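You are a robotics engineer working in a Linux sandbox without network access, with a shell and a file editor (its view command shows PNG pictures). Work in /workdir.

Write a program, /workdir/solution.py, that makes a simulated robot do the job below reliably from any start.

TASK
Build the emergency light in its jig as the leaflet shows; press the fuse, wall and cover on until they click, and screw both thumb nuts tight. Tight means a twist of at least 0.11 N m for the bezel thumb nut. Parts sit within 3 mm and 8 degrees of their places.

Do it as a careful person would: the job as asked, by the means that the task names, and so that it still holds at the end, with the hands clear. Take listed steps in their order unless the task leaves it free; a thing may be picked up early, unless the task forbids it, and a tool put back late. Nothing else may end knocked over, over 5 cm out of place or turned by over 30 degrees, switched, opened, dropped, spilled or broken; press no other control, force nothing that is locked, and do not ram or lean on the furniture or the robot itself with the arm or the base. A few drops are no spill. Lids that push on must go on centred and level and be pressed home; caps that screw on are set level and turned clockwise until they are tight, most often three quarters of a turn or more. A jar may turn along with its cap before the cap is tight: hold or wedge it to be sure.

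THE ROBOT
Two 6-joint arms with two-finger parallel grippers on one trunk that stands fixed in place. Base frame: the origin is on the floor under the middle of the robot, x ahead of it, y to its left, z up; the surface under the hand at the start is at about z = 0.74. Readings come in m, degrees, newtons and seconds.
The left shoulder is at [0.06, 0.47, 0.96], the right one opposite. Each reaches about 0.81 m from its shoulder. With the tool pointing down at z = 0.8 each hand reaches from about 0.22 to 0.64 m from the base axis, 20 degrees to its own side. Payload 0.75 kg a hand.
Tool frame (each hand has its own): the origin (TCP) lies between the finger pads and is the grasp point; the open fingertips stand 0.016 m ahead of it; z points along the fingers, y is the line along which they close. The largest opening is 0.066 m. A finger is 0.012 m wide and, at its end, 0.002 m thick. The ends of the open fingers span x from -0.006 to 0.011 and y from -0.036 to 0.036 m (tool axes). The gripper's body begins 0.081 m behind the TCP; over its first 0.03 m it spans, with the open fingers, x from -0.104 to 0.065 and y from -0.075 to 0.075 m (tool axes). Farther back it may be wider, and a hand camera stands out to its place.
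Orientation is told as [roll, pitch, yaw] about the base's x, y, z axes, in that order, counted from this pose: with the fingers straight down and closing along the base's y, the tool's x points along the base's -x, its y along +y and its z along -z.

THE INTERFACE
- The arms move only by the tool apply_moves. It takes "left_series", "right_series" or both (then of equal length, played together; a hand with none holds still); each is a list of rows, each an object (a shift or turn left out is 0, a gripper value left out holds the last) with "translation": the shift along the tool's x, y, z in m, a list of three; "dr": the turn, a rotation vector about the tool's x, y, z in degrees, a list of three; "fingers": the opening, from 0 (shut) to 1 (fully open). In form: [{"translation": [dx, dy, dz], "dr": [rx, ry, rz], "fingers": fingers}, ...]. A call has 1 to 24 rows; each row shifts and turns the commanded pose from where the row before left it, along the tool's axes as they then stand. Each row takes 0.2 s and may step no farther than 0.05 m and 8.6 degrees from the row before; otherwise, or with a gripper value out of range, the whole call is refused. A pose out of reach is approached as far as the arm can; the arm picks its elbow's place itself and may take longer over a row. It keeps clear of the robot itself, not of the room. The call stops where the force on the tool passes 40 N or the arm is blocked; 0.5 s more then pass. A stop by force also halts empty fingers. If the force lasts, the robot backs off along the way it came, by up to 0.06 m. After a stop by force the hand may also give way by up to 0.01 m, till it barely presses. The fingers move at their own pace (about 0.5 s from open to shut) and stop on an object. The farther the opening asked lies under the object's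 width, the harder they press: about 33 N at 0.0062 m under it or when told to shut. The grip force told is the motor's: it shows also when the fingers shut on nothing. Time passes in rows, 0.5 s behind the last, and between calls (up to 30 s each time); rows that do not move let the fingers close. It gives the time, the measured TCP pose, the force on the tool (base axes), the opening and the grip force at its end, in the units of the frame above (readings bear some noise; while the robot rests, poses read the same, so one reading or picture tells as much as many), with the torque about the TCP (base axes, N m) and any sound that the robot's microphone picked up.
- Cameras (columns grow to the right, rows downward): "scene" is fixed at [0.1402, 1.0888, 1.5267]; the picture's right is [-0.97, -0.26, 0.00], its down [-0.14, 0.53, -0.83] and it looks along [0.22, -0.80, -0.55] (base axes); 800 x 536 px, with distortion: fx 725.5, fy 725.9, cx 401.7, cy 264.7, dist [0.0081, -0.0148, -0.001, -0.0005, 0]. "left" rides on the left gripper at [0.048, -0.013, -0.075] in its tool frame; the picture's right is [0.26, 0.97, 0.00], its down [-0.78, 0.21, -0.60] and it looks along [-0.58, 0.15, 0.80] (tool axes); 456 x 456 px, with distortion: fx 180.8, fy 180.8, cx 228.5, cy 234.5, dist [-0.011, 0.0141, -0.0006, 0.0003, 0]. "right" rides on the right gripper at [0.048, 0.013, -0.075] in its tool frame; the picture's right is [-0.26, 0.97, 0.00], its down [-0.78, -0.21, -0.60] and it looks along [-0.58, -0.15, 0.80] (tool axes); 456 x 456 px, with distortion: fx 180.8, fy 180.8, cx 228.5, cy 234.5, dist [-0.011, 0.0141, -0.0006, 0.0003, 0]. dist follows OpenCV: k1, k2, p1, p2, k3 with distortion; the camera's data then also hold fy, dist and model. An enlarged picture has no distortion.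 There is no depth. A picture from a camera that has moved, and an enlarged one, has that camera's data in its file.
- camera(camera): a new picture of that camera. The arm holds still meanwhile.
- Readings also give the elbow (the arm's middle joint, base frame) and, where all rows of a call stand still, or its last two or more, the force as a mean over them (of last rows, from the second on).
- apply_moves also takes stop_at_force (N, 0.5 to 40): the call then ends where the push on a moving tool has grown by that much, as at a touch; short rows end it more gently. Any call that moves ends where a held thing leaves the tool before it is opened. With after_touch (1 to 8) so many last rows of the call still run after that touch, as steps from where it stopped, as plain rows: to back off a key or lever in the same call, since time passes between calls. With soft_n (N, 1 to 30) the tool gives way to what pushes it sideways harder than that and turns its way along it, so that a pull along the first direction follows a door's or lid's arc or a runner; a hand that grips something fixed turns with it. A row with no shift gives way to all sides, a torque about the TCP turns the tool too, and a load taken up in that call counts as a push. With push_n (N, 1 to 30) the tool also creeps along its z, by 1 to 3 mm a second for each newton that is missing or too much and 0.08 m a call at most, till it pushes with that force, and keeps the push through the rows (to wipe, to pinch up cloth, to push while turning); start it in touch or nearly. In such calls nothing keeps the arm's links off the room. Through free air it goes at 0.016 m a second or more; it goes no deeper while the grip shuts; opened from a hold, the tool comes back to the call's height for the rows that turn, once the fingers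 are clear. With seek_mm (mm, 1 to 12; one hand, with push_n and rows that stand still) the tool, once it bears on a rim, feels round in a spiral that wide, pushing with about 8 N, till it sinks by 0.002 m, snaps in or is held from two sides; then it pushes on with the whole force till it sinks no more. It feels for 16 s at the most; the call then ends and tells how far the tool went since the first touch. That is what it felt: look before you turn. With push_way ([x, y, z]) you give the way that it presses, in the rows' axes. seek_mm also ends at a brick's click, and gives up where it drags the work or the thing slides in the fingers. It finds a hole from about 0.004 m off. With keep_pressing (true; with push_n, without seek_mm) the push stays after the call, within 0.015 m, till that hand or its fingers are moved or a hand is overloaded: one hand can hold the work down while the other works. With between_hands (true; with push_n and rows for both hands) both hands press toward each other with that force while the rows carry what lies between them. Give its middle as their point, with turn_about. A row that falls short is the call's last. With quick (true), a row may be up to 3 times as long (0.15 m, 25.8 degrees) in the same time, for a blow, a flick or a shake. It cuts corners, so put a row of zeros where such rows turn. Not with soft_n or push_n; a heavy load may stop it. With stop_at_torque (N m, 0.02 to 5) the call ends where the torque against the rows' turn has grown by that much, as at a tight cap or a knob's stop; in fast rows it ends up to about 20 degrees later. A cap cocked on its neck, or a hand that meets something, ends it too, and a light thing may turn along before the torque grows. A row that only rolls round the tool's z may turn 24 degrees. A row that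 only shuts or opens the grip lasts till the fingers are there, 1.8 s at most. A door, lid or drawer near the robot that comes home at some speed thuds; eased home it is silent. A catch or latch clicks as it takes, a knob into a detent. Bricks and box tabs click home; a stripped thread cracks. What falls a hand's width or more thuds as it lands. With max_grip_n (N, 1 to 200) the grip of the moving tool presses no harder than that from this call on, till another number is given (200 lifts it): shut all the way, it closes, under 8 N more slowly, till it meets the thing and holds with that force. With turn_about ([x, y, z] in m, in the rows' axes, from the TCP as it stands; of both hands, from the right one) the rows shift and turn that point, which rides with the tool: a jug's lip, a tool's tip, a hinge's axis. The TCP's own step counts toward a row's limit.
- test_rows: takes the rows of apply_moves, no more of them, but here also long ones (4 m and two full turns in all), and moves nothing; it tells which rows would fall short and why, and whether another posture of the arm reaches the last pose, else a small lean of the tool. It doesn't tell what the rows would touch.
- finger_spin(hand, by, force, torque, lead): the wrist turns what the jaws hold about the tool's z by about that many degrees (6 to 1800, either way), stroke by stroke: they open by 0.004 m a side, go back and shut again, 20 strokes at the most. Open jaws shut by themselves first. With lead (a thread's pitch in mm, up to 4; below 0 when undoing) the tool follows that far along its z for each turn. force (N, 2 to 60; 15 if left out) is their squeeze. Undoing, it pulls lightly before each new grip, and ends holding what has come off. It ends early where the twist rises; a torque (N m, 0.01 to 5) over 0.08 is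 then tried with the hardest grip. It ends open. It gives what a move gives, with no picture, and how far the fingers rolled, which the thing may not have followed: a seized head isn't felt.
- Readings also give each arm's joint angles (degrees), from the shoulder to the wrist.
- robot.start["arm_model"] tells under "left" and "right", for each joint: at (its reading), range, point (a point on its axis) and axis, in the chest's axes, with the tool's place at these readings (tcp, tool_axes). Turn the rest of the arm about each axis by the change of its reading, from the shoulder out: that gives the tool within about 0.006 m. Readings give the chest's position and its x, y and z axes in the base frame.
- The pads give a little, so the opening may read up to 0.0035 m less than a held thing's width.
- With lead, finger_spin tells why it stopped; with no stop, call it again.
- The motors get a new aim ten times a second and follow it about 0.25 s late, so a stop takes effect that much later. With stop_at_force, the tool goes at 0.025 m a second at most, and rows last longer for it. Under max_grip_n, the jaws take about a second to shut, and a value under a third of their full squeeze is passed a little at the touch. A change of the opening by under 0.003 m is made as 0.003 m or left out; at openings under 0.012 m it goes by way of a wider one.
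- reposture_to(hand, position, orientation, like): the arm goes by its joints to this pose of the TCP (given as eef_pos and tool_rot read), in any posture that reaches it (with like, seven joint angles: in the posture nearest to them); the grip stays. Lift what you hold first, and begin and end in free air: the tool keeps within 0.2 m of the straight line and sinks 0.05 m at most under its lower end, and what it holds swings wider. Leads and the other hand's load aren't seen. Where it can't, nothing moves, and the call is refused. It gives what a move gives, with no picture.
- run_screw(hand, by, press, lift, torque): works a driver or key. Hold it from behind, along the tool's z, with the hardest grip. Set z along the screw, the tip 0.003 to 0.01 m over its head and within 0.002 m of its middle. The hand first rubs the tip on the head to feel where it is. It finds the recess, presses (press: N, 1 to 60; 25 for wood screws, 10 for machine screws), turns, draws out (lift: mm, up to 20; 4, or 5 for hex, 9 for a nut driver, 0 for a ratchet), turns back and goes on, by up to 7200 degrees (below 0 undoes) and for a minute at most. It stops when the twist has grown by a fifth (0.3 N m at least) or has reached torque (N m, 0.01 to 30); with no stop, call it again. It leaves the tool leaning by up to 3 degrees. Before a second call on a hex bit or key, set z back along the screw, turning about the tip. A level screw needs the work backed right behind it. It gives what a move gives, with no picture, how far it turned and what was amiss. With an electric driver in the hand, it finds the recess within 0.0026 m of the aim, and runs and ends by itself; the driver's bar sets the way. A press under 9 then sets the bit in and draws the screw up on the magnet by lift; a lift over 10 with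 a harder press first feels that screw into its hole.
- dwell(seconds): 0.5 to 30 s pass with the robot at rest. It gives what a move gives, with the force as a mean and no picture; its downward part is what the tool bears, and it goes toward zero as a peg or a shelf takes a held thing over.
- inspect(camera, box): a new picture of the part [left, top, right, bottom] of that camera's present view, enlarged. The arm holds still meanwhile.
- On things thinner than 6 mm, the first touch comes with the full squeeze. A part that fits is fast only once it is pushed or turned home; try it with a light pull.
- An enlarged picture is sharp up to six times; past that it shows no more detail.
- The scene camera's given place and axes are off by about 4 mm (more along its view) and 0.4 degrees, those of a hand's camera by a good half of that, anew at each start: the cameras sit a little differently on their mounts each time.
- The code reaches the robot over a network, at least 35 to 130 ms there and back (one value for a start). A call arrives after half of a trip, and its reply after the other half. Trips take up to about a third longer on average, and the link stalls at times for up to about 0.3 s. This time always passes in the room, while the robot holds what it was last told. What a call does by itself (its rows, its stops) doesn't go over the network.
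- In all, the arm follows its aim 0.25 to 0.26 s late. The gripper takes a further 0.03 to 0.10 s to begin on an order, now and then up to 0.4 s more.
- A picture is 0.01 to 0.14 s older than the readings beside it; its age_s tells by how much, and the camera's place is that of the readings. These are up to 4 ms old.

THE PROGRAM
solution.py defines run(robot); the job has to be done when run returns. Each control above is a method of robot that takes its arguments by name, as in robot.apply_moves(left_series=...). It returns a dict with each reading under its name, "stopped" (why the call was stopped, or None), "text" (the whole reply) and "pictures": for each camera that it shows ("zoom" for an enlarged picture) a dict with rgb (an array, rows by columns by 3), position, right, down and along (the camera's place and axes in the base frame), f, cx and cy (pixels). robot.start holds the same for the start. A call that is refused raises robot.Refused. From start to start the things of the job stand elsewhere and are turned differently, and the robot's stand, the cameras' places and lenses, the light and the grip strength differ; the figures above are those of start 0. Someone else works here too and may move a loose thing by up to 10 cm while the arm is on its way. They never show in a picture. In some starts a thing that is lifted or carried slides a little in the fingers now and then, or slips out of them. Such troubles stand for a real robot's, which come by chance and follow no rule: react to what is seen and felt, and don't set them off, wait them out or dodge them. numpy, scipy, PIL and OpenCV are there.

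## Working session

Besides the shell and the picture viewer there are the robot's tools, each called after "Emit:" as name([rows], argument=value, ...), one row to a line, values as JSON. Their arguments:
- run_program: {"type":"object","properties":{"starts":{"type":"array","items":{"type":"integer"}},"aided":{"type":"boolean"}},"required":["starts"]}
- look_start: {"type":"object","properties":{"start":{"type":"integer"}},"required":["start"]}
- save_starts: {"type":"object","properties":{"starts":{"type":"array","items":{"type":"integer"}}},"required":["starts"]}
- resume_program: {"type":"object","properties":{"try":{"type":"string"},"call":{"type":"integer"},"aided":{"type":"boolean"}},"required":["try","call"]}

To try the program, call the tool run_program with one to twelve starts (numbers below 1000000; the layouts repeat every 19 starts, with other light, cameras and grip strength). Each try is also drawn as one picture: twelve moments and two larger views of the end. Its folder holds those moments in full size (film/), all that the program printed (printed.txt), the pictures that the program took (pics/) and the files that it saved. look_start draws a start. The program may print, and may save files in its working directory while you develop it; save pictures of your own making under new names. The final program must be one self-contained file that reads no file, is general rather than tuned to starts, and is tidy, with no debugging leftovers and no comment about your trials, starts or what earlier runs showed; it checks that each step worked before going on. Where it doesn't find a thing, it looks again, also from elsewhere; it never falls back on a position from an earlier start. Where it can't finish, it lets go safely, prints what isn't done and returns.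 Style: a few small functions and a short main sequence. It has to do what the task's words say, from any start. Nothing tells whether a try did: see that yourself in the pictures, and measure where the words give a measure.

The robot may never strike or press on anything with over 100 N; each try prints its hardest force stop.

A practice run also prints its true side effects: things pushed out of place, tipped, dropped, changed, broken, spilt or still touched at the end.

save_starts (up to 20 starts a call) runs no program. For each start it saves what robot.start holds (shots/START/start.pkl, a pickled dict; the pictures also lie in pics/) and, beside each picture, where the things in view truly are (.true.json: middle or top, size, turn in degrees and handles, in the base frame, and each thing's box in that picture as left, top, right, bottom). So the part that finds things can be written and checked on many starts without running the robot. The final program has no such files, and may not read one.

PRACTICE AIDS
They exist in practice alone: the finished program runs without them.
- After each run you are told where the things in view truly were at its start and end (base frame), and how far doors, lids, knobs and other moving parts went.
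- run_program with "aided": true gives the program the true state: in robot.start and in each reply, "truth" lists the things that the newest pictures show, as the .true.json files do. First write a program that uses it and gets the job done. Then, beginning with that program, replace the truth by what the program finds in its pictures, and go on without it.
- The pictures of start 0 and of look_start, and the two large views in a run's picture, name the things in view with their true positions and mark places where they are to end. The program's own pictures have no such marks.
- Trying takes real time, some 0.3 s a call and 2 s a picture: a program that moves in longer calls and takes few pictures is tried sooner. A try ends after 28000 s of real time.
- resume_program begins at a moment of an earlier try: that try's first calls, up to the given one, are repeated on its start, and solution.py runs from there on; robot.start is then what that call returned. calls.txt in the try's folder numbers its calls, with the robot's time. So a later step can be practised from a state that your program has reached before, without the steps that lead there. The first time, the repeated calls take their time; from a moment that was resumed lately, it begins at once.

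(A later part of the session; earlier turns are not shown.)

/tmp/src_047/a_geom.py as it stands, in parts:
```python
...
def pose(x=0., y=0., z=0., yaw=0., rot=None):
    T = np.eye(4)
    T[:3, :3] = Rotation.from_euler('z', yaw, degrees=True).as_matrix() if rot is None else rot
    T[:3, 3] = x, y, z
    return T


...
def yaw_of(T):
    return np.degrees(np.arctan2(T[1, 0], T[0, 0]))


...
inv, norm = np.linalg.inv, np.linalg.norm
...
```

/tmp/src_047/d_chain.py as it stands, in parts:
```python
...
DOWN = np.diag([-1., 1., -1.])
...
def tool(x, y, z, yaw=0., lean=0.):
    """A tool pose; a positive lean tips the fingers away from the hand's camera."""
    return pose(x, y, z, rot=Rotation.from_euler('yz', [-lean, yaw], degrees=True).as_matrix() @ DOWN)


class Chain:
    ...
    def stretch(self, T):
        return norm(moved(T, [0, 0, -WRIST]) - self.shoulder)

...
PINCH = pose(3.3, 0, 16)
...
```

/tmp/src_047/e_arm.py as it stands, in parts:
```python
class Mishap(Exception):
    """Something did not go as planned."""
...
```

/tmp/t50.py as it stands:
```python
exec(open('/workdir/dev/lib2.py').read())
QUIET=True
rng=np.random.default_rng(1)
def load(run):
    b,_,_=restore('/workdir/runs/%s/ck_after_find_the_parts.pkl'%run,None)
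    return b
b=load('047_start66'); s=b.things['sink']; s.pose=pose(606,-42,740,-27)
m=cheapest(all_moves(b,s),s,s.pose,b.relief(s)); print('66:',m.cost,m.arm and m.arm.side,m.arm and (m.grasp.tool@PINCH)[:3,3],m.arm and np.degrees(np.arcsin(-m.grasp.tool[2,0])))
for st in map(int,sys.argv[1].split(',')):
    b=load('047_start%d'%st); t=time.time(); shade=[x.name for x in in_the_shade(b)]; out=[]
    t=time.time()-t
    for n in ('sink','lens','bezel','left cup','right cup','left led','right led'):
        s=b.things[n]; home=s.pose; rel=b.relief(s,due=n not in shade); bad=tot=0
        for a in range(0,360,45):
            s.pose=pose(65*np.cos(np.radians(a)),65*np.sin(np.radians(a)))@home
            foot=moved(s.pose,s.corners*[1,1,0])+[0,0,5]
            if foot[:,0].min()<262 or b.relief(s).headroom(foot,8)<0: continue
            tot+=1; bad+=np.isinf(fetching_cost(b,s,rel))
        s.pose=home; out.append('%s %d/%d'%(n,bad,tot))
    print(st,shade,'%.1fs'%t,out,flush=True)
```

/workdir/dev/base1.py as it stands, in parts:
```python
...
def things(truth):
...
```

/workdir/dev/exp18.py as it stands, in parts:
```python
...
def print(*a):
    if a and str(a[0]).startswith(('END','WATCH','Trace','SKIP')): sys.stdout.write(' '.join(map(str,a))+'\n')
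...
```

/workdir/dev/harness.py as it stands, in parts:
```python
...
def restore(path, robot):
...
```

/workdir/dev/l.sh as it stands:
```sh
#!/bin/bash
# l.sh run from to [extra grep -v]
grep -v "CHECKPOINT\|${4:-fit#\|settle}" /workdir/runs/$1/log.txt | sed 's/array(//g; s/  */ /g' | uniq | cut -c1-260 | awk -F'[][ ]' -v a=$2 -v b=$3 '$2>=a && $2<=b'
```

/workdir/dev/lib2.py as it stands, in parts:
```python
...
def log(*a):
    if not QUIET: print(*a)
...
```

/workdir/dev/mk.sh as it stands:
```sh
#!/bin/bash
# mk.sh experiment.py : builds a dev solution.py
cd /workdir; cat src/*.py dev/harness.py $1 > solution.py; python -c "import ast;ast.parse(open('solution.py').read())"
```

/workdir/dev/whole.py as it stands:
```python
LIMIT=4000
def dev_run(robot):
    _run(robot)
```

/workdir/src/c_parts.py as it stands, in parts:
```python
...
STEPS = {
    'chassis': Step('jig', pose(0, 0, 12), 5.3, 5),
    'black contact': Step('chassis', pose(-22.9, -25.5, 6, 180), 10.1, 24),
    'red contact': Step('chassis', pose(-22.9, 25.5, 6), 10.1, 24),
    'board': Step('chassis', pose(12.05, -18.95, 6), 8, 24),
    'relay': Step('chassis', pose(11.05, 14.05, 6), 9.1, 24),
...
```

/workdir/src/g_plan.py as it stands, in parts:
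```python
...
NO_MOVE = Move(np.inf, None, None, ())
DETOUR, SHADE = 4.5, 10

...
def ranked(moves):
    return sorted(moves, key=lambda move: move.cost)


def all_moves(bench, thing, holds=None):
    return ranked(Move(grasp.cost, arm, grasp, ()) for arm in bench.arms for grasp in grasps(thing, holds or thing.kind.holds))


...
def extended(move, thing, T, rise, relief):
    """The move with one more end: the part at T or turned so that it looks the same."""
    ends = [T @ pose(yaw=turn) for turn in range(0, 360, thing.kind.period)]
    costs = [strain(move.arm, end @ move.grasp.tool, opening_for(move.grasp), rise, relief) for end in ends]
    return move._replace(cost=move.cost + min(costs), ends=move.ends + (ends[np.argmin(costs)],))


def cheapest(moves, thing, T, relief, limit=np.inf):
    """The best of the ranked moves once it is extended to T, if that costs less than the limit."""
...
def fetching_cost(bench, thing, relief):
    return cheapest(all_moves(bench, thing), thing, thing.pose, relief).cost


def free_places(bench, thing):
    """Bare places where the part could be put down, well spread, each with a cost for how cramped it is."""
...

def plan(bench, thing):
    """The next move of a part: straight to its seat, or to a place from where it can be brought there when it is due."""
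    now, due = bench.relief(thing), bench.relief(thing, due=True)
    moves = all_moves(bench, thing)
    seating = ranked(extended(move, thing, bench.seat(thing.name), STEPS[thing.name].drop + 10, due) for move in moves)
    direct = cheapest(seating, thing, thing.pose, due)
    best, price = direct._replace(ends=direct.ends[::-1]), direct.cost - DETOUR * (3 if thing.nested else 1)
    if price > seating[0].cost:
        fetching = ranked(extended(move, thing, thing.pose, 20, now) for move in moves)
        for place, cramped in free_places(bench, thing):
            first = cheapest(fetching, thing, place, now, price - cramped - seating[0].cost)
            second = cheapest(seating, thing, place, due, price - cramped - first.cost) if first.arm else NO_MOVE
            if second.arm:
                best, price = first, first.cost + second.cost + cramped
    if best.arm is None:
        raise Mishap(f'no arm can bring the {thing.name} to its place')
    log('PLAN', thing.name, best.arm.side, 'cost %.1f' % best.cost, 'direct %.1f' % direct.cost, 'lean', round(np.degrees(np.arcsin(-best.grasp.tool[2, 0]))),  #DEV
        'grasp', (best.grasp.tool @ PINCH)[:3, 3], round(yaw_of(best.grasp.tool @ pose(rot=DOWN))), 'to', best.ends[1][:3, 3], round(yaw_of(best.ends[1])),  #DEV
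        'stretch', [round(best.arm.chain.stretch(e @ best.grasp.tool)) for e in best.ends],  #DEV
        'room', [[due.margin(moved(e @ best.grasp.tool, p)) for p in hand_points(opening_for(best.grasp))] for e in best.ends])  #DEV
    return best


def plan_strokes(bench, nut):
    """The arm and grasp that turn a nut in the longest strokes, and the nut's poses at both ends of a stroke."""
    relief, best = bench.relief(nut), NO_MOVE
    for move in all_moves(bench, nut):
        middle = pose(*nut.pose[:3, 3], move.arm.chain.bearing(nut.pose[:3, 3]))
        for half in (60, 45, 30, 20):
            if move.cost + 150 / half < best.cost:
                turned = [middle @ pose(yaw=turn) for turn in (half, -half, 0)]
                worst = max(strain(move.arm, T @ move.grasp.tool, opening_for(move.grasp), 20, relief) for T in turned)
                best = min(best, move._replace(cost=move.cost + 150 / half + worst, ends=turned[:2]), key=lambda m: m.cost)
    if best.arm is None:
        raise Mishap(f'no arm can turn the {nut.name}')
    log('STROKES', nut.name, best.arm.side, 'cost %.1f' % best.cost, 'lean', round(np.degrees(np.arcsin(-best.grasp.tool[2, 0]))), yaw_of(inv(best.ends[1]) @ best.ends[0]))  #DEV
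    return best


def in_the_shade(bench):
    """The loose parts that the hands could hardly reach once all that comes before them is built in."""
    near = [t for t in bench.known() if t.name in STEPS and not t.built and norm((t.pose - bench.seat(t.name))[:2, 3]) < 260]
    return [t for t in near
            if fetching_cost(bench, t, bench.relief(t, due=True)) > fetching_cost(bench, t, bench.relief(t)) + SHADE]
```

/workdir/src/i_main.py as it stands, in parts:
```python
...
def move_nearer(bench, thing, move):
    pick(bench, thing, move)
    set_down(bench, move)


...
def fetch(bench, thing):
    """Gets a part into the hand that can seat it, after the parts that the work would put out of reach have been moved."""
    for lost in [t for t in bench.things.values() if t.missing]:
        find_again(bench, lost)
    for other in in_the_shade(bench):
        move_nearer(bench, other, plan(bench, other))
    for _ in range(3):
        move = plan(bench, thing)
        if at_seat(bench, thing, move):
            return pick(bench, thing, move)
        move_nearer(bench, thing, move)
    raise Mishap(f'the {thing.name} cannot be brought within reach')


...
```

```bash
cd /workdir && python - <<'EOF'
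import re
p='src/g_plan.py'; s=open(p).read()
a=s.index('def plan(bench, thing):'); b=s.index('def plan_strokes')
s=s[:a]+'''def seatings(bench, thing):
    seat, relief = bench.seat(thing.name), bench.relief(thing, due=True)
    return ranked(extended(move, thing, seat, STEPS[thing.name].drop + 10, relief) for move in all_moves(bench, thing))


def detour(bench, thing, seating, price=np.inf):
    """The best move to a bare place from where the part can be seated when it is due, if both cost less than the price."""
    now, due, best = bench.relief(thing), bench.relief(thing, due=True), NO_MOVE
    fetching = ranked(extended(move, thing, thing.pose, 20, now) for move in all_moves(bench, thing))
    for place, cramped in free_places(bench, thing):
        first = cheapest(fetching, thing, place, now, price - cramped - seating[0].cost)
        second = cheapest(seating, thing, place, due, price - cramped - first.cost) if first.arm else NO_MOVE
        if second.arm:
            best, price = first, first.cost + second.cost + cramped
    return best


def plan(bench, thing):
    """The next move of the part that is due: straight to its seat, or to a place from where that is easier."""
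    seating = seatings(bench, thing)
    direct = cheapest(seating, thing, thing.pose, bench.relief(thing))
    price = direct.cost - DETOUR * (3 if thing.nested else 1)
    best = detour(bench, thing, seating, price) if price > seating[0].cost else NO_MOVE
    best = best if best.arm else direct._replace(ends=direct.ends[::-1])
    if best.arm is None:
        raise Mishap(f'no arm can bring the {thing.name} to its place')
    log('PLAN', thing.name, best.arm.side, 'cost %.1f' % best.cost, 'direct %.1f' % direct.cost, 'lean', round(np.degrees(np.arcsin(-best.grasp.tool[2, 0]))),  #DEV
        'grasp', (best.grasp.tool @ PINCH)[:3, 3], round(yaw_of(best.grasp.tool @ pose(rot=DOWN))), 'to', best.ends[1][:3, 3], round(yaw_of(best.ends[1])),  #DEV
        'stretch', [round(best.arm.chain.stretch(e @ best.grasp.tool)) for e in best.ends])  #DEV
    return best


'''+s[b:]
a=s.index('def in_the_shade')
s=s[:a]+'''def in_the_shade(bench, thing):
    """Whether a loose part will be much harder to reach than now once all that comes before it is built in."""
    if thing.built or norm((thing.pose - bench.seat(thing.name))[:2, 3]) > 260:
        return False
    extra = fetching_cost(bench, thing, bench.relief(thing, due=True)) - SHADE
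    return extra > 0 and extra > fetching_cost(bench, thing, bench.relief(thing))
'''
s=s.replace('DETOUR, SHADE = 4.5, 10','DETOUR, SHADE = 4.5, 4')
open(p,'w').write(s)

p='src/i_main.py'; s=open(p).read()
s=s.replace('''    for other in in_the_shade(bench):
        move_nearer(bench, other, plan(bench, other))
''','''    for other in (bench.things[name] for name in STEPS):
        move = detour(bench, other, seatings(bench, other)) if in_the_shade(bench, other) else NO_MOVE
        if move.arm:
            log('SHADE', other.name, move.arm.side, move.cost, other.pose[:2, 3], move.ends[1][:2, 3])  #DEV
            move_nearer(bench, other, move)
''')
open(p,'w').write(s)
EOF
sed -i 's/shade=\[x.name for x in in_the_shade(b)\]/shade=[n for n in STEPS if in_the_shade(b,b.things[n])]/' /tmp/t50.py
export OMP_NUM_THREADS=1 OPENBLAS_NUM_THREADS=1
cat > /tmp/t52.py <<'EOF'
exec(open('/workdir/dev/lib2.py').read())
QUIET=True
for run in sys.argv[1].split(','):
    b,_,_=restore('/workdir/runs/%s/ck_after_find_the_parts.pkl'%run,None)
    t=time.time(); shade=[n for n in STEPS if in_the_shade(b,b.things[n])]
    print(run,shade,'%.1fs'%(time.time()-t),flush=True)
EOF
timeout 500 python /tmp/t50.py 66; ls runs | tail -32 | tr '\n' ' '; timeout 300 python /tmp/t52.py $(ls runs | grep 047_ | tr '\n' ',' | sed 's/,$//')
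```

```text
66: 12.245522586060748 left [32.    0.   10.04] 45.00000000000001
66 ['sink'] 2.9s ['sink 0/2', 'lens 0/3', 'bezel 0/6', 'left cup 0/6', 'right cup 0/3', 'left led 0/4', 'right led 0/4']
039_start23 039_start24 040_start21 041_start21 042_start21 043_start39 043_start41 043_start42 043_start44 043_start45 043_start46 043_start47 043_start49 043_start50 043_start52 043_start54 043_start55 044_start50 045_start50 046_start45 047_start57 047_start58 047_start59 047_start60 047_start61 047_start62 047_start63 047_start64 047_start65 047_start66 047_start67 047_start68 047_start57 [] 3.0s
047_start58 [] 2.9s
047_start59 [] 3.2s
047_start60 [] 3.2s
047_start61 ['lens'] 2.9s
047_start62 [] 2.1s
047_start63 [] 1.9s
047_start64 ['left cup'] 1.8s
047_start65 ['left cup'] 2.0s
047_start66 ['sink'] 2.3s
047_start67 ['right cup'] 2.5s
047_start68 [] 2.4s
```

```bash
cd /workdir && python - <<'EOF'
p='src/g_plan.py'; s=open(p).read()
s=s.replace('''    """Whether a loose part will be much harder to reach than now once all that comes before it is built in."""
    if thing.built or norm''','''    """Whether an untouched part will be much harder to reach than now once all that comes before it is built in."""
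    if thing.move or norm''')
open(p,'w').write(s)
EOF
dev/mk.sh dev/whole.py && rm -rf /tmp/src_048 && cp -r src /tmp/src_048
```

```text
(no output)
```

Emit:
run_program(starts=[66,69,70,71,72,73,74,75,80,83,84,86], aided=false)

```text
start 66: the program ran to its end; ended at 1497 s after 883 calls; force stops 0; side effects: none; picture: runs/048_start66/film.png
truly, at the start (base frame, m): light chassis middle [0.346, 0.3, 0.759], turned -90.0 degrees; heat sink middle [0.597, 0.019, 0.75], turned -26.0 degrees; lamp lens middle [0.412, 0.154, 0.75], turned -90.0 degrees; reflector cup middle [0.49, 0.186, 0.756], turned -90.0 degrees; led module middle [0.631, 0.119, 0.748], turned 164.0 degrees; reflector cup middle [0.352, 0.031, 0.752], turned -174.0 degrees; led module middle [0.643, 0.267, 0.748], turned 162.0 degrees; lens bezel middle [0.563, -0.353, 0.75], turned -70.0 degrees; red battery contact middle [0.4, -0.211, 0.763], turned -86.0 degrees; black battery contact middle [0.332, -0.216, 0.763], turned -86.0 degrees; changeover relay middle [0.343, -0.272, 0.762], turned -86.0 degrees; charger board middle [0.406, -0.268, 0.757], turned -86.0 degrees; capacitor middle [0.346, -0.329, 0.757], turned -86.0 degrees; switch panel middle [0.484, -0.226, 0.761], turned -86.0 degrees; socket panel middle [0.485, -0.298, 0.761], turned -86.0 degrees; housing wall middle [0.454, 0.3, 0.772], turned -90.0 degrees
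truly, at the end (base frame, m): light chassis middle [0.474, -0.03, 0.767], turned -90.0 degrees; heat sink middle [0.474, -0.03, 0.836], turned -90.0 degrees; lamp lens middle [0.475, -0.03, 0.87], turned -90.0 degrees; reflector cup middle [0.475, -0.05, 0.854], turned -108.0 degrees; led module middle [0.474, -0.05, 0.85], turned 133.0 degrees; reflector cup middle [0.474, -0.009, 0.854], turned -175.0 degrees; led module middle [0.474, -0.009, 0.85], turned 105.0 degrees; lens bezel middle [0.475, -0.03, 0.875], turned 90.0 degrees; red battery contact middle [0.494, -0.007, 0.777], turned -91.0 degrees; switch panel middle [0.443, -0.058, 0.797], turned -90.0 degrees; socket panel middle [0.474, -0.094, 0.797], turned 0.0 degrees; housing wall middle [0.474, -0.03, 0.786], turned -90.0 degrees; lamp cover middle [0.474, -0.03, 0.851], turned -90.0 degrees; bezel thumb nut middle [0.474, -0.086, 0.891], turned -104.0 degrees; bezel thumb nut middle [0.474, 0.026, 0.891], turned -147.0 degrees; electrical parts tray middle [0.443, -0.293, 0.746], turned -87.0 degrees
The light is built.
END calls 883 clock 1497.5 real 2315 cpu 257

start 69: the program ran to its end; ended at 1446 s after 828 calls; force stops 0; side effects: none; picture: runs/048_start69/film.png
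truly, at the start (base frame, m): light chassis middle [0.296, 0.3, 0.759], turned -90.0 degrees; heat sink middle [0.334, 0.141, 0.754], turned 150.0 degrees; lamp lens middle [0.28, -0.036, 0.746], turned -102.0 degrees; reflector cup middle [0.44, 0.186, 0.756], turned -90.0 degrees; led module middle [0.542, 0.2, 0.752], turned -63.0 degrees; reflector cup middle [0.44, 0.122, 0.756], turned -90.0 degrees; led module middle [0.645, 0.266, 0.748], turned -178.0 degrees; lens bezel middle [0.513, -0.274, 0.75], turned -87.0 degrees; red battery contact middle [0.354, -0.2, 0.763], turned -87.0 degrees; black battery contact middle [0.286, -0.203, 0.763], turned -87.0 degrees; changeover relay middle [0.296, -0.26, 0.762], turned -87.0 degrees; charger board middle [0.36, -0.257, 0.757], turned -87.0 degrees; capacitor middle [0.299, -0.317, 0.757], turned -87.0 degrees; switch panel middle [0.437, -0.216, 0.761], turned -87.0 degrees; socket panel middle [0.438, -0.288, 0.761], turned -87.0 degrees; housing wall middle [0.404, 0.3, 0.772], turned -90.0 degrees
truly, at the end (base frame, m): light chassis middle [0.424, -0.03, 0.767], turned -90.0 degrees; heat sink middle [0.424, -0.03, 0.836], turned 90.0 degrees; lamp lens middle [0.424, -0.029, 0.87], turned -90.0 degrees; reflector cup middle [0.424, -0.009, 0.854], turned -125.0 degrees; led module middle [0.424, -0.05, 0.85], turned -90.0 degrees; reflector cup middle [0.424, -0.05, 0.854], turned -134.0 degrees; led module middle [0.425, -0.009, 0.85], turned 137.0 degrees; lens bezel middle [0.424, -0.03, 0.875], turned -90.0 degrees; switch panel middle [0.393, -0.058, 0.797], turned -90.0 degrees; socket panel middle [0.424, -0.094, 0.797], turned 0.0 degrees; housing wall middle [0.424, -0.03, 0.786],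 turned -90.0 degrees; lamp cover middle [0.424, -0.03, 0.851], turned -90.0 degrees; bezel thumb nut middle [0.424, -0.086, 0.891], turned -119.0 degrees; bezel thumb nut middle [0.424, 0.026, 0.891], turned -132.0 degrees; electrical parts tray middle [0.402, -0.281, 0.746], turned -87.0 degrees; housing parts tray middle [0.404, 0.238, 0.746], turned -90.0 degrees
The light is built.
END calls 828 clock 1446.2 real 2230 cpu 243

start 70: the program ran to its end; ended at 1769 s after 1002 calls; force stops 0; side effects: none; picture: runs/048_start70/film.png
truly, at the start (base frame, m): light chassis middle [0.346, 0.25, 0.759], turned -90.0 degrees; heat sink middle [0.336, 0.104, 0.754], turned -90.0 degrees; lamp lens middle [0.412, 0.104, 0.75], turned -90.0 degrees; reflector cup middle [0.49, 0.136, 0.756], turned -90.0 degrees; led module middle [0.637, 0.192, 0.748], turned -87.0 degrees; reflector cup middle [0.333, -0.048, 0.752], turned -91.0 degrees; led module middle [0.578, 0.152, 0.752], turned -107.0 degrees; lens bezel middle [0.545, -0.342, 0.75], turned -96.0 degrees; red battery contact middle [0.401, -0.243, 0.763], turned -96.0 degrees; black battery contact middle [0.333, -0.235, 0.763], turned -96.0 degrees; changeover relay middle [0.333, -0.293, 0.762], turned -96.0 degrees; charger board middle [0.397, -0.3, 0.757], turned -96.0 degrees; capacitor middle [0.327, -0.349, 0.757], turned -96.0 degrees; switch panel middle [0.48, -0.272, 0.761], turned -96.0 degrees; socket panel middle [0.469, -0.343, 0.761], turned -96.0 degrees; housing wall middle [0.454, 0.25, 0.772], turned -90.0 degrees
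truly, at the end (base frame, m): light chassis middle [0.474, -0.08, 0.767], turned -90.0 degrees; heat sink middle [0.474, -0.08, 0.836], turned -91.0 degrees; lamp lens middle [0.474, -0.079, 0.87], turned -91.0 degrees; reflector cup middle [0.474, -0.099, 0.854], turned -91.0 degrees; led module middle [0.474, -0.059, 0.85], turned -130.0 degrees; reflector cup middle [0.475, -0.059, 0.854], turned -109.0 degrees; led module middle [0.474, -0.1, 0.85], turned -125.0 degrees; lens bezel middle [0.474, -0.08, 0.875], turned -91.0 degrees; red battery contact middle [0.494, -0.057, 0.777], turned -90.0 degrees; black battery contact middle [0.454, -0.057, 0.777], turned 90.0 degrees; switch panel middle [0.443, -0.107, 0.797], turned -90.0 degrees; socket panel middle [0.473, -0.144, 0.797], turned -1.0 degrees; housing wall middle [0.474, -0.08, 0.786], turned -90.0 degrees; lamp cover middle [0.474, -0.08, 0.851], turned -91.0 degrees; bezel thumb nut middle [0.473, -0.136, 0.891], turned -122.0 degrees; bezel thumb nut middle [0.475, -0.024, 0.891], turned -150.0 degrees
the sink does not go in
The light is built.
END calls 1002 clock 1768.6 real 2594 cpu 283

start 71: the program ran to its end; ended at 1460 s after 812 calls; force stops 0; side effects: none; picture: runs/048_start71/film.png
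truly, at the start (base frame, m): light chassis middle [0.296, 0.35, 0.759], turned -90.0 degrees; heat sink middle [0.294, 0.069, 0.75], turned 125.0 degrees; lamp lens middle [0.331, 0.206, 0.75], turned -16.0 degrees; reflector cup middle [0.44, 0.236, 0.756], turned -90.0 degrees; led module middle [0.49, 0.24, 0.752], turned -76.0 degrees; reflector cup middle [0.531, 0.051, 0.752], turned 54.0 degrees; led module middle [0.501, 0.185, 0.752], turned 77.0 degrees; lens bezel middle [0.501, -0.228, 0.75], turned -89.0 degrees; red battery contact middle [0.345, -0.147, 0.763], turned -89.0 degrees; black battery contact middle [0.277, -0.148, 0.763], turned -89.0 degrees; changeover relay middle [0.284, -0.205, 0.762], turned -89.0 degrees; charger board middle [0.348, -0.204, 0.757], turned -89.0 degrees; capacitor middle [0.285, -0.262, 0.757], turned -89.0 degrees; switch panel middle [0.428, -0.166, 0.761], turned -89.0 degrees; socket panel middle [0.426, -0.238, 0.761], turned -89.0 degrees; housing wall middle [0.404, 0.35, 0.772], turned -90.0 degrees
truly, at the end (base frame, m): light chassis middle [0.424, 0.02, 0.767], turned -90.0 degrees; heat sink middle [0.424, 0.02, 0.836], turned 90.0 degrees; lamp lens middle [0.424, 0.021, 0.87], turned -90.0 degrees; reflector cup middle [0.424, 0.0, 0.854], turned -135.0 degrees; led module middle [0.424, 0.0, 0.85], turned -116.0 degrees; reflector cup middle [0.424, 0.041, 0.854], turned 69.0 degrees; led module middle [0.424, 0.041, 0.85], turned 45.0 degrees; lens bezel middle [0.425, 0.021, 0.875], turned -90.0 degrees; switch panel middle [0.393, -0.007, 0.797], turned -90.0 degrees; socket panel middle [0.424, -0.044, 0.797], turned -1.0 degrees; housing wall middle [0.424, 0.02, 0.786], turned -90.0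 degrees; lamp cover middle [0.424, 0.02, 0.851], turned -90.0 degrees; bezel thumb nut middle [0.424, -0.036, 0.891], turned -127.0 degrees; bezel thumb nut middle [0.424, 0.076, 0.891], turned -42.0 degrees; housing parts tray middle [0.404, 0.288, 0.746], turned -90.0 degrees; electrical parts tray middle [0.386, -0.234, 0.746], turned -89.0 degrees
The light is built.
END calls 812 clock 1460.4 real 2289 cpu 256

start 72: the program ran to its end; ended at 353 s after 207 calls; force stops 0; side effects: none; picture: runs/048_start72/film.png
truly, at the start (base frame, m): light chassis middle [0.396, 0.2, 0.759], turned -90.0 degrees; heat sink middle [0.448, 0.054, 0.754], turned 46.0 degrees; lamp lens middle [0.399, -0.059, 0.746], turned 177.0 degrees; reflector cup middle [0.54, 0.086, 0.756], turned -90.0 degrees; led module middle [0.622, 0.072, 0.752], turned 25.0 degrees; reflector cup middle [0.63, -0.149, 0.752], turned -74.0 degrees; led module middle [0.6, 0.01, 0.752], turned -122.0 degrees; lens bezel middle [0.605, -0.371, 0.75], turned -85.0 degrees; red battery contact middle [0.444, -0.302, 0.763], turned -85.0 degrees; black battery contact middle [0.377, -0.308, 0.763], turned -85.0 degrees; changeover relay middle [0.388, -0.364, 0.762], turned -85.0 degrees; charger board middle [0.452, -0.359, 0.757], turned -85.0 degrees; capacitor middle [0.393, -0.421, 0.757], turned -85.0 degrees; switch panel middle [0.528, -0.315, 0.761], turned -85.0 degrees; socket panel middle [0.531, -0.387, 0.761], turned -85.0 degrees; housing wall middle [0.504, 0.2, 0.772], turned -90.0 degrees
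truly, at the end (base frame, m): light chassis middle [0.396, 0.2, 0.759], turned -90.0 degrees; heat sink middle [0.448, 0.054, 0.754], turned 46.0 degrees; lamp lens middle [0.399, -0.059, 0.746], turned 177.0 degrees; reflector cup middle [0.54, 0.086, 0.756], turned -90.0 degrees; led module middle [0.622, 0.072, 0.752], turned 25.0 degrees; reflector cup middle [0.415, -0.13, 0.752], turned -43.0 degrees; led module middle [0.6, 0.01, 0.752], turned -122.0 degrees; lens bezel middle [0.605, -0.371, 0.75], turned -85.0 degrees; red battery contact middle [0.444, -0.302, 0.763], turned -85.0 degrees; black battery contact middle [0.377, -0.308, 0.763], turned -85.0 degrees; changeover relay middle [0.388, -0.364, 0.762], turned -85.0 degrees; charger board middle [0.452, -0.359, 0.757], turned -85.0 degrees; capacitor middle [0.393, -0.421, 0.757], turned -85.0 degrees; switch panel middle [0.528, -0.315, 0.761], turned -85.0 degrees; socket panel middle [0.531, -0.387, 0.761], turned -85.0 degrees; housing wall middle [0.504, 0.2, 0.772], turned -90.0 degrees
no arm can bring the chassis to its place
no arm can bring the chassis to its place
no arm can bring the chassis to its place
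no arm can bring the chassis to its place
no arm can bring the chassis to its place
no arm can bring the chassis to its place
no arm can bring the chassis to its place
no arm can bring the chassis to its place
Not done: fit the chassis, fit the black contact, fit the red contact, fit the board, fit the relay, fit the fuse, fit the capacitor, fit the wall, fit the socket, fit the switch, fit the cover, fit the sink, fit the left led, fit the right led, fit the left cup, fit the right cup, fit the lens, fit the bezel, fit the left nut, fit the right nut, tighten the left nut, tighten the right nut
END calls 207 clock 352.8 real 804 cpu 134

start 73: the program ran to its end; ended at 1694 s after 952 calls; force stops 0; side effects: none; picture: runs/048_start73/film.png
truly, at the start (base frame, m): light chassis middle [0.296, 0.2, 0.759], turned -90.0 degrees; heat sink middle [0.286, 0.054, 0.754], turned -90.0 degrees; lamp lens middle [0.548, -0.085, 0.746], turned -53.0 degrees; reflector cup middle [0.44, 0.086, 0.756], turned -90.0 degrees; led module middle [0.518, 0.009, 0.752], turned 17.0 degrees; reflector cup middle [0.303, -0.066, 0.752], turned -18.0 degrees; led module middle [0.59, 0.182, 0.748], turned -19.0 degrees; lens bezel middle [0.652, -0.443, 0.746], turned -88.0 degrees; red battery contact middle [0.347, -0.302, 0.763], turned -91.0 degrees; black battery contact middle [0.279, -0.301, 0.763], turned -91.0 degrees; changeover relay middle [0.285, -0.358, 0.762], turned -91.0 degrees; charger board middle [0.349, -0.359, 0.757], turned -91.0 degrees; capacitor middle [0.285, -0.415, 0.757], turned -91.0 degrees; switch panel middle [0.429, -0.322, 0.761], turned -91.0 degrees; socket panel middle [0.426, -0.394, 0.761], turned -91.0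 degrees; housing wall middle [0.404, 0.2, 0.772], turned -90.0 degrees
truly, at the end (base frame, m): light chassis middle [0.424, -0.13, 0.767], turned -90.0 degrees; heat sink middle [0.424, -0.13, 0.836], turned -90.0 degrees; lamp lens middle [0.424, -0.129, 0.87], turned -91.0 degrees; reflector cup middle [0.424, -0.15, 0.854], turned -76.0 degrees; led module middle [0.424, -0.109, 0.85], turned 92.0 degrees; reflector cup middle [0.424, -0.109, 0.854], turned -32.0 degrees; led module middle [0.424, -0.15, 0.85], turned -44.0 degrees; lens bezel middle [0.424, -0.129, 0.875], turned -90.0 degrees; switch panel middle [0.393, -0.158, 0.797], turned -90.0 degrees; socket panel middle [0.424, -0.194, 0.797], turned 0.0 degrees; housing wall middle [0.424, -0.13, 0.786], turned -90.0 degrees; lamp cover middle [0.424, -0.13, 0.851], turned -90.0 degrees; bezel thumb nut middle [0.424, -0.186, 0.891], turned -122.0 degrees; bezel thumb nut middle [0.424, -0.074, 0.891], turned -91.0 degrees; electrical parts tray middle [0.386, -0.386, 0.746], turned -90.0 degrees; yellow patch lead middle [0.32, 0.558, 0.742]
the fingers missed the left led
the lens is not where it was
The light is built.
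END calls 952 clock 1694.2 real 2431 cpu 285

start 74: the program ran to its end; ended at 1532 s after 878 calls; force stops 0; side effects: none; picture: runs/048_start74/film.png
truly, at the start (base frame, m): light chassis middle [0.331, 0.366, 0.759], turned -94.0 degrees; heat sink middle [0.334, 0.046, 0.75], turned 13.0 degrees; lamp lens middle [0.387, 0.216, 0.75], turned -94.0 degrees; reflector cup middle [0.467, 0.243, 0.756], turned -94.0 degrees; led module middle [0.535, 0.231, 0.752], turned -127.0 degrees; reflector cup middle [0.483, 0.17, 0.756], turned -7.0 degrees; led module middle [0.698, 0.258, 0.748], turned -35.0 degrees; lens bezel middle [0.545, -0.241, 0.75], turned -92.0 degrees; red battery contact middle [0.394, -0.153, 0.763], turned -92.0 degrees; black battery contact middle [0.326, -0.15, 0.763], turned -92.0 degrees; changeover relay middle [0.33, -0.208, 0.762], turned -92.0 degrees; charger board middle [0.394, -0.21, 0.757], turned -92.0 degrees; capacitor middle [0.328, -0.265, 0.757], turned -92.0 degrees; switch panel middle [0.475, -0.176, 0.761], turned -92.0 degrees; housing wall middle [0.439, 0.359, 0.772], turned -94.0 degrees; lamp cover middle [0.547, 0.352, 0.785], turned -94.0 degrees
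truly, at the end (base frame, m): light chassis middle [0.473, 0.019, 0.767], turned -90.0 degrees; heat sink middle [0.474, 0.02, 0.836], turned -90.0 degrees; lamp lens middle [0.474, 0.021, 0.87], turned -90.0 degrees; reflector cup middle [0.473, 0.041, 0.854], turned -141.0 degrees; led module middle [0.474, 0.04, 0.85], turned -173.0 degrees; reflector cup middle [0.473, 0.0, 0.854], turned -52.0 degrees; led module middle [0.473, -0.001, 0.85], turned -65.0 degrees; lens bezel middle [0.474, 0.02, 0.875], turned -90.0 degrees; switch panel middle [0.442, -0.009, 0.797], turned -90.0 degrees; housing wall middle [0.473, 0.019, 0.786], turned -90.0 degrees; lamp cover middle [0.473, 0.019, 0.851], turned -90.0 degrees; bezel thumb nut middle [0.473, -0.037, 0.891], turned -132.0 degrees; bezel thumb nut middle [0.473, 0.075, 0.891], turned -178.0 degrees; housing parts tray middle [0.435, 0.297, 0.746], turned -94.0 degrees; electrical parts tray middle [0.432, -0.241, 0.746], turned -91.0 degrees; yellow patch lead middle [0.37, 0.708, 0.742]
the sink is not where it was
The light is built.
END calls 878 clock 1532.2 real 2295 cpu 257

start 75: the program ran to its end; ended at 1598 s after 917 calls; force stops 0; side effects: none; picture: runs/048_start75/film.png
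truly, at the start (base frame, m): light chassis middle [0.346, 0.35, 0.759], turned -90.0 degrees; heat sink middle [0.357, 0.072, 0.75], turned 114.0 degrees; lamp lens middle [0.391, 0.184, 0.75], turned 21.0 degrees; reflector cup middle [0.49, 0.236, 0.756], turned -90.0 degrees; led module middle [0.594, 0.224, 0.752], turned -40.0 degrees; reflector cup middle [0.583, 0.025, 0.752], turned -148.0 degrees; led module middle [0.539, 0.247, 0.752], turned -115.0 degrees; lens bezel middle [0.544, -0.194, 0.75], turned 92.0 degrees; red battery contact middle [0.395, -0.15, 0.763], turned -93.0 degrees; black battery contact middle [0.327, -0.146, 0.763], turned -93.0 degrees; changeover relay middle [0.331, -0.203, 0.762], turned -93.0 degrees; charger board middle [0.395, -0.207, 0.757], turned -93.0 degrees; capacitor middle [0.328, -0.26, 0.757], turned -93.0 degrees; switch panel middle [0.476, -0.174, 0.761], turned -93.0 degrees; socket panel middle [0.47, -0.246, 0.761], turned -93.0 degrees; housing wall middle [0.454, 0.35, 0.772], turned -90.0 degrees
truly, at the end (base frame, m): light chassis middle [0.474, 0.02, 0.767], turned -90.0 degrees; heat sink middle [0.474, 0.02, 0.836], turned 90.0 degrees; lamp lens middle [0.475, 0.02, 0.87], turned -90.0 degrees; reflector cup middle [0.475, 0.04, 0.854], turned -148.0 degrees; led module middle [0.475, 0.04, 0.85], turned -87.0 degrees; reflector cup middle [0.475, 0.0, 0.854], turned -148.0 degrees; led module middle [0.474, 0.0, 0.85], turned -157.0 degrees; lens bezel middle [0.474, 0.02, 0.875], turned 90.0 degrees; switch panel middle [0.443, -0.008, 0.797], turned -90.0 degrees; housing wall middle [0.474, 0.02, 0.786], turned -90.0 degrees; lamp cover middle [0.474, 0.02, 0.851], turned -90.0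 degrees; bezel thumb nut middle [0.474, -0.036, 0.891], turned -152.0 degrees; bezel thumb nut middle [0.474, 0.076, 0.891], turned 162.0 degrees; housing parts tray middle [0.454, 0.288, 0.746], turned -90.0 degrees; electrical parts tray middle [0.429, -0.239, 0.746], turned -93.0 degrees; yellow patch lead middle [0.37, 0.708, 0.742]
the left cup does not sit in its place
The light is built.
END calls 917 clock 1597.8 real 2399 cpu 260

start 80: the program ran to its end; ended at 1482 s after 892 calls; force stops 0; side effects: none; picture: runs/048_start80/film.png
truly, at the start (base frame, m): light chassis middle [0.296, 0.3, 0.759], turned -90.0 degrees; heat sink middle [0.286, 0.154, 0.754], turned -90.0 degrees; lamp lens middle [0.543, 0.023, 0.746], turned 157.0 degrees; reflector cup middle [0.44, 0.186, 0.756], turned -90.0 degrees; led module middle [0.666, 0.273, 0.748], turned 88.0 degrees; reflector cup middle [0.378, 0.119, 0.756], turned 46.0 degrees; led module middle [0.619, 0.271, 0.748], turned -87.0 degrees; lens bezel middle [0.493, -0.271, 0.75], turned -89.0 degrees; red battery contact middle [0.337, -0.192, 0.763], turned -89.0 degrees; black battery contact middle [0.269, -0.194, 0.763], turned -89.0 degrees; changeover relay middle [0.276, -0.251, 0.762], turned -89.0 degrees; charger board middle [0.34, -0.249, 0.757], turned -89.0 degrees; capacitor middle [0.278, -0.308, 0.757], turned -89.0 degrees; switch panel middle [0.419, -0.21, 0.761], turned -89.0 degrees; socket panel middle [0.418, -0.283, 0.761], turned -89.0 degrees; housing wall middle [0.404, 0.3, 0.772], turned -90.0 degrees
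truly, at the end (base frame, m): light chassis middle [0.424, -0.03, 0.767], turned -90.0 degrees; heat sink middle [0.424, -0.03, 0.836], turned -90.0 degrees; lamp lens middle [0.425, -0.03, 0.87], turned 90.0 degrees; reflector cup middle [0.424, -0.01, 0.854], turned -136.0 degrees; led module middle [0.425, -0.01, 0.85], turned 25.0 degrees; reflector cup middle [0.424, -0.05, 0.854], turned 47.0 degrees; led module middle [0.424, -0.05, 0.85], turned -134.0 degrees; lens bezel middle [0.425, -0.031, 0.875], turned -90.0 degrees; switch panel middle [0.393, -0.058, 0.797], turned -90.0 degrees; socket panel middle [0.424, -0.094, 0.797], turned -1.0 degrees; housing wall middle [0.424, -0.03, 0.786], turned -90.0 degrees; lamp cover middle [0.424, -0.03, 0.851], turned -90.0 degrees; bezel thumb nut middle [0.424, -0.086, 0.891], turned -135.0 degrees; bezel thumb nut middle [0.424, 0.026, 0.891], turned -44.0 degrees; electrical parts tray middle [0.382, -0.277, 0.746], turned -89.0 degrees; housing parts tray middle [0.404, 0.238, 0.746], turned -90.0 degrees
the lens does not sit in its place
The light is built.
END calls 892 clock 1482.2 real 2293 cpu 259

start 83: the program ran to its end; ended at 1534 s after 886 calls; force stops 0; side effects: none; picture: runs/048_start83/film.png
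truly, at the start (base frame, m): light chassis middle [0.346, 0.3, 0.759], turned -90.0 degrees; heat sink middle [0.383, 0.159, 0.754], turned 120.0 degrees; lamp lens middle [0.331, -0.019, 0.746], turned 66.0 degrees; reflector cup middle [0.49, 0.186, 0.756], turned -90.0 degrees; led module middle [0.638, 0.2, 0.748], turned 111.0 degrees; reflector cup middle [0.593, -0.042, 0.752], turned -124.0 degrees; led module middle [0.546, 0.115, 0.752], turned 22.0 degrees; lens bezel middle [0.54, -0.276, 0.75], turned -84.0 degrees; red battery contact middle [0.378, -0.21, 0.763], turned -84.0 degrees; black battery contact middle [0.31, -0.217, 0.763], turned -84.0 degrees; changeover relay middle [0.323, -0.273, 0.762], turned -84.0 degrees; charger board middle [0.386, -0.267, 0.757], turned -84.0 degrees; capacitor middle [0.328, -0.33, 0.757], turned -84.0 degrees; switch panel middle [0.462, -0.222, 0.761], turned -84.0 degrees; socket panel middle [0.466, -0.294, 0.761], turned -84.0 degrees; housing wall middle [0.454, 0.3, 0.772], turned -90.0 degrees
truly, at the end (base frame, m): light chassis middle [0.474, -0.03, 0.767], turned -90.0 degrees; heat sink middle [0.474, -0.03, 0.836], turned 89.0 degrees; lamp lens middle [0.474, -0.03, 0.87], turned 89.0 degrees; reflector cup middle [0.473, -0.05, 0.854], turned -154.0 degrees; led module middle [0.474, -0.05, 0.85], turned 97.0 degrees; reflector cup middle [0.474, -0.01, 0.854], turned -113.0 degrees; led module middle [0.474, -0.01, 0.85], turned -23.0 degrees; lens bezel middle [0.474, -0.03, 0.875], turned -90.0 degrees; red battery contact middle [0.494, -0.007, 0.777], turned -90.0 degrees; switch panel middle [0.443, -0.058, 0.797], turned -90.0 degrees; socket panel middle [0.474, -0.094, 0.797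], turned 0.0 degrees; housing wall middle [0.474, -0.03, 0.786], turned -90.0 degrees; lamp cover middle [0.474, -0.03, 0.851], turned -90.0 degrees; bezel thumb nut middle [0.474, -0.086, 0.891], turned -105.0 degrees; bezel thumb nut middle [0.474, 0.026, 0.891], turned 175.0 degrees; electrical parts tray middle [0.427, -0.29, 0.746], turned -84.0 degrees
the left cup is not where it was
The light is built.
END calls 886 clock 1533.4 real 2369 cpu 261

start 84: the program ran to its end; ended at 1666 s after 966 calls; force stops 0; side effects: none; picture: runs/048_start84/film.png
truly, at the start (base frame, m): light chassis middle [0.396, 0.35, 0.759], turned -90.0 degrees; heat sink middle [0.397, 0.08, 0.75], turned 16.0 degrees; lamp lens middle [0.391, 0.22, 0.75], turned -178.0 degrees; reflector cup middle [0.54, 0.236, 0.756], turned -90.0 degrees; led module middle [0.608, 0.213, 0.752], turned -105.0 degrees; reflector cup middle [0.646, 0.06, 0.752], turned 143.0 degrees; led module middle [0.684, 0.324, 0.748], turned -1.0 degrees; lens bezel middle [0.588, -0.226, 0.75], turned -84.0 degrees; red battery contact middle [0.426, -0.159, 0.763], turned -84.0 degrees; black battery contact middle [0.358, -0.166, 0.763], turned -84.0 degrees; changeover relay middle [0.371, -0.222, 0.762], turned -84.0 degrees; charger board middle [0.434, -0.216, 0.757], turned -84.0 degrees; capacitor middle [0.376, -0.279, 0.757], turned -84.0 degrees; switch panel middle [0.51, -0.171, 0.761], turned -84.0 degrees; socket panel middle [0.514, -0.243, 0.761], turned -84.0 degrees; housing wall middle [0.504, 0.35, 0.772], turned -90.0 degrees
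truly, at the end (base frame, m): light chassis middle [0.524, 0.02, 0.767], turned -90.0 degrees; heat sink middle [0.524, 0.02, 0.836], turned -91.0 degrees; lamp lens middle [0.524, 0.02, 0.87], turned 90.0 degrees; reflector cup middle [0.524, 0.0, 0.854], turned -132.0 degrees; led module middle [0.524, 0.041, 0.85], turned -153.0 degrees; reflector cup middle [0.524, 0.04, 0.854], turned 97.0 degrees; led module middle [0.523, 0.0, 0.85], turned -33.0 degrees; lens bezel middle [0.524, 0.02, 0.875], turned -90.0 degrees; housing wall middle [0.524, 0.02, 0.786], turned -90.0 degrees; lamp cover middle [0.524, 0.02, 0.851], turned -90.0 degrees; bezel thumb nut middle [0.524, -0.036, 0.891], turned -76.0 degrees; bezel thumb nut middle [0.524, 0.076, 0.891], turned 168.0 degrees; housing parts tray middle [0.504, 0.288, 0.746], turned -90.0 degrees; electrical parts tray middle [0.472, -0.241, 0.746], turned -84.0 degrees; yellow patch lead middle [0.42, 0.708, 0.742]; yellow plug middle [0.527, 0.684, 0.746], turned -90.0 degrees
The light is built.
END calls 966 clock 1666.0 real 2424 cpu 265

start 86: the program ran to its end; ended at 1480 s after 844 calls; force stops 0; side effects: none; picture: runs/048_start86/film.png
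truly, at the start (base frame, m): light chassis middle [0.296, 0.35, 0.759], turned -90.0 degrees; heat sink middle [0.303, 0.207, 0.754], turned -18.0 degrees; lamp lens middle [0.29, 0.094, 0.746], turned -108.0 degrees; reflector cup middle [0.44, 0.236, 0.756], turned -90.0 degrees; led module middle [0.584, 0.301, 0.748], turned -7.0 degrees; reflector cup middle [0.519, 0.025, 0.752], turned 177.0 degrees; led module middle [0.516, 0.172, 0.752], turned -90.0 degrees; lens bezel middle [0.509, -0.273, 0.75], turned 113.0 degrees; red battery contact middle [0.36, -0.144, 0.763], turned -91.0 degrees; black battery contact middle [0.292, -0.143, 0.763], turned -91.0 degrees; changeover relay middle [0.298, -0.2, 0.762], turned -91.0 degrees; charger board middle [0.362, -0.201, 0.757], turned -91.0 degrees; capacitor middle [0.297, -0.257, 0.757], turned -91.0 degrees; switch panel middle [0.442, -0.165, 0.761], turned -91.0 degrees; socket panel middle [0.438, -0.237, 0.761], turned -91.0 degrees; housing wall middle [0.404, 0.35, 0.772], turned -90.0 degrees
truly, at the end (base frame, m): light chassis middle [0.424, 0.02, 0.767], turned -90.0 degrees; heat sink middle [0.424, 0.02, 0.836], turned -91.0 degrees; lamp lens middle [0.423, 0.02, 0.87], turned -91.0 degrees; reflector cup middle [0.424, 0.04, 0.854], turned -121.0 degrees; led module middle [0.423, -0.001, 0.85], turned -36.0 degrees; reflector cup middle [0.423, 0.0, 0.854], turned -168.0 degrees; led module middle [0.423, 0.04, 0.85], turned -115.0 degrees; lens bezel middle [0.424, 0.02, 0.875], turned 89.0 degrees; switch panel middle [0.393, -0.008, 0.797], turned -90.0 degrees; housing wall middle [0.424, 0.02, 0.786], turned -90.0 degrees; lamp cover middle [0.424, 0.02, 0.851], turned -91.0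 degrees; bezel thumb nut middle [0.423, -0.036, 0.891], turned -136.0 degrees; bezel thumb nut middle [0.425, 0.076, 0.891], turned -43.0 degrees; housing parts tray middle [0.404, 0.288, 0.746], turned -90.0 degrees; electrical parts tray middle [0.402, -0.23, 0.746], turned -90.0 degrees; yellow patch lead middle [0.32, 0.708, 0.742]
The light is built.
END calls 844 clock 1480.0 real 2191 cpu 245
```

```bash
cd /workdir; dev/l.sh 048_start72 60 400 | grep -v TEXT | tail -40; ls runs/048_start72 | head -30; for s in 66 69 70 71 73 74 75 80 83 84 86; do echo == $s; grep -h "SHADE\|MISHAP" runs/048_start$s/log.txt | cut -c1-200; done
```

```text
[92 116] locate chassis [(0.56, 0.52, 398.0, 196.0, 742.0), (0.28, 0.17, 397.0, 153.0, 742.0), (0.29, 0.15, 400.0, 234.0, 742.0)]
[92 116] flip [2.3, 1.45]
[92 116] locate wall [(0.75, 0.53, 506.0, 194.0, 742.0), (0.33, 0.26, 607.0, 204.0, 742.0), (0.25, 0.18, 610.0, -411.0, 742.0)]
[92 116] flip [1.79, 1.2]
[92 116] locate cover [(0.58, 0.36, 614.0, 193.0, 741.0), (0.28, 0.14, 589.0, 90.0, 742.0), (0.29, 0.13, 622.0, 57.0, 742.0)]
[92 116] flip [2.14, 2.67]
[92 116] kit [(0.63, 652), (0.72, 248), (0.57, 283)] [ 450. -390. 742.] -85.83523706578157
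[92 116] calibrate [[ 1.6 , 0.17, -0.04, -2.52, -2. , 0.6 ]), [ 0.48, 0.46, -0.49, -2.89, 2.17, -4.45])] [ 7 14 15 4 14 5 4 1 0 1 3 2 9 2 11 2 1 2 3 4 4 7 10 1 0 1 1 0 0 0 0 0 1 1 1 1 0 0 1 2]
[92 116] leaflet [(0.76, -26.0, 200.0, -83), (0.63, -131.0, 184.0, -82), (0.58, 79.0, 216.0, -82), (0.53, -229.0, 138.0, -92), (0.53, -334.0, 140.0, -91), (0.44, 281.0, 125.0, -86), (0.42, 146.0, 111.0, -85), (0.39, 184.0, 229.0, -83), (0.35, -439.0, 142.0, -9
[92 116] locate sink [(0.8, 0.49, 446.0, 50.0, 743.0), (0.37, 0.22, 416.0, 24.0, 742.0), (0.36, 0.2, 596.0, -380.0, 742.0)]
[92 116] locate bezel [(0.9, 0.26, 601.0, -377.0, 742.0), (0.36, 0.16, 394.0, -60.0, 742.0), (0.19, 0.11, 523.0, 84.0, 742.0)]
[92 116] locate left cup [(0.6, 0.61, 626.0, -155.0, 740.0), (0.5, 0.37, 540.0, 81.0, 745.0), (0.25, 0.16, 626.0, 63.0, 742.0)]
[92 116] locate right cup [(0.5, 0.37, 540.0, 81.0, 745.0), (0.25, 0.16, 626.0, 63.0, 742.0), (0.49, 0.15, 540.0, 81.0, 744.0)]
[92 116] locate left led [(0.73, 0.7, 598.0, 5.0, 743.0), (0.71, 0.66, 620.0, 67.0, 743.0), (0.31, 0.33, 678.0, -567.0, 742.0)]
[92 116] locate right led [(0.71, 0.66, 620.0, 67.0, 743.0), (0.31, 0.33, 678.0, -567.0, 742.0), (0.22, 0.19, 266.0, -134.0, 742.0)]
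[92 116] locate lens [(0.75, 0.25, 397.0, -63.0, 739.0), (0.24, 0.12, 522.0, 84.0, 742.0), (0.26, 0.09, 550.0, 92.0, 742.0)]
[99 156] SHADE left cup right 1.435654798938656 [ 626.48 -154.65] [ 412. -134.]
[105 166] down 56 [-0.78 -0.58 1.39 -0.23 0.26 0.11]
[108 169] gripped left cup gap 36.6 width 38 slip [-1.4 0.14 -1.14 -0.13 -0.16 -0.32] 33.0
[112 174] held [0.89, 0.89, 0.89]
[127 200] MISHAP no arm can bring the chassis to its place
[138 221] MISHAP no arm can bring the chassis to its place
[149 242] MISHAP no arm can bring the chassis to its place
[160 264] MISHAP no arm can bring the chassis to its place
[171 284] MISHAP no arm can bring the chassis to its place
[181 304] MISHAP no arm can bring the chassis to its place
[192 325] MISHAP no arm can bring the chassis to its place
[202 344] MISHAP no arm can bring the chassis to its place
calls.txt
ck_after_find_the_jig.pkl
ck_after_find_the_parts.pkl
ck_shots.pkl
film
film.png
fits
log.txt
pics
printed.txt
solution.py
== 66
[99 147] SHADE sink left 4.219544071504086 [595.67  15.53] [328. -92.]
== 69
== 70
[468 785] MISHAP the sink does not go in
== 71
== 73
[457 744] MISHAP the fingers missed the left led
[611 999] MISHAP the lens is not where it was
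== 74
[395 656] MISHAP the sink is not where it was
== 75
[100 154] SHADE right cup left 2.5444024006691395 [584.87  32.41] [370. -50.]
[521 833] MISHAP the left cup does not sit in its place
== 80
[99 146] SHADE lens left 1.9521189173976448 [542.51  25.35] [316. -80.]
[557 848] MISHAP the lens does not sit in its place
== 83
[99 151] SHADE left cup right 2.916833386276293 [587.63 -47.3 ] [ 358. -104.]
[101 155] MISHAP the left cup is not where it was
== 84
[100 156] SHADE left cup left 4.561037119295754 [644.62  61.12] [412. -68.]
== 86
[99 153] SHADE right cup left 1.2598210449904725 [516.63  23.63] [316.  -2.]
```

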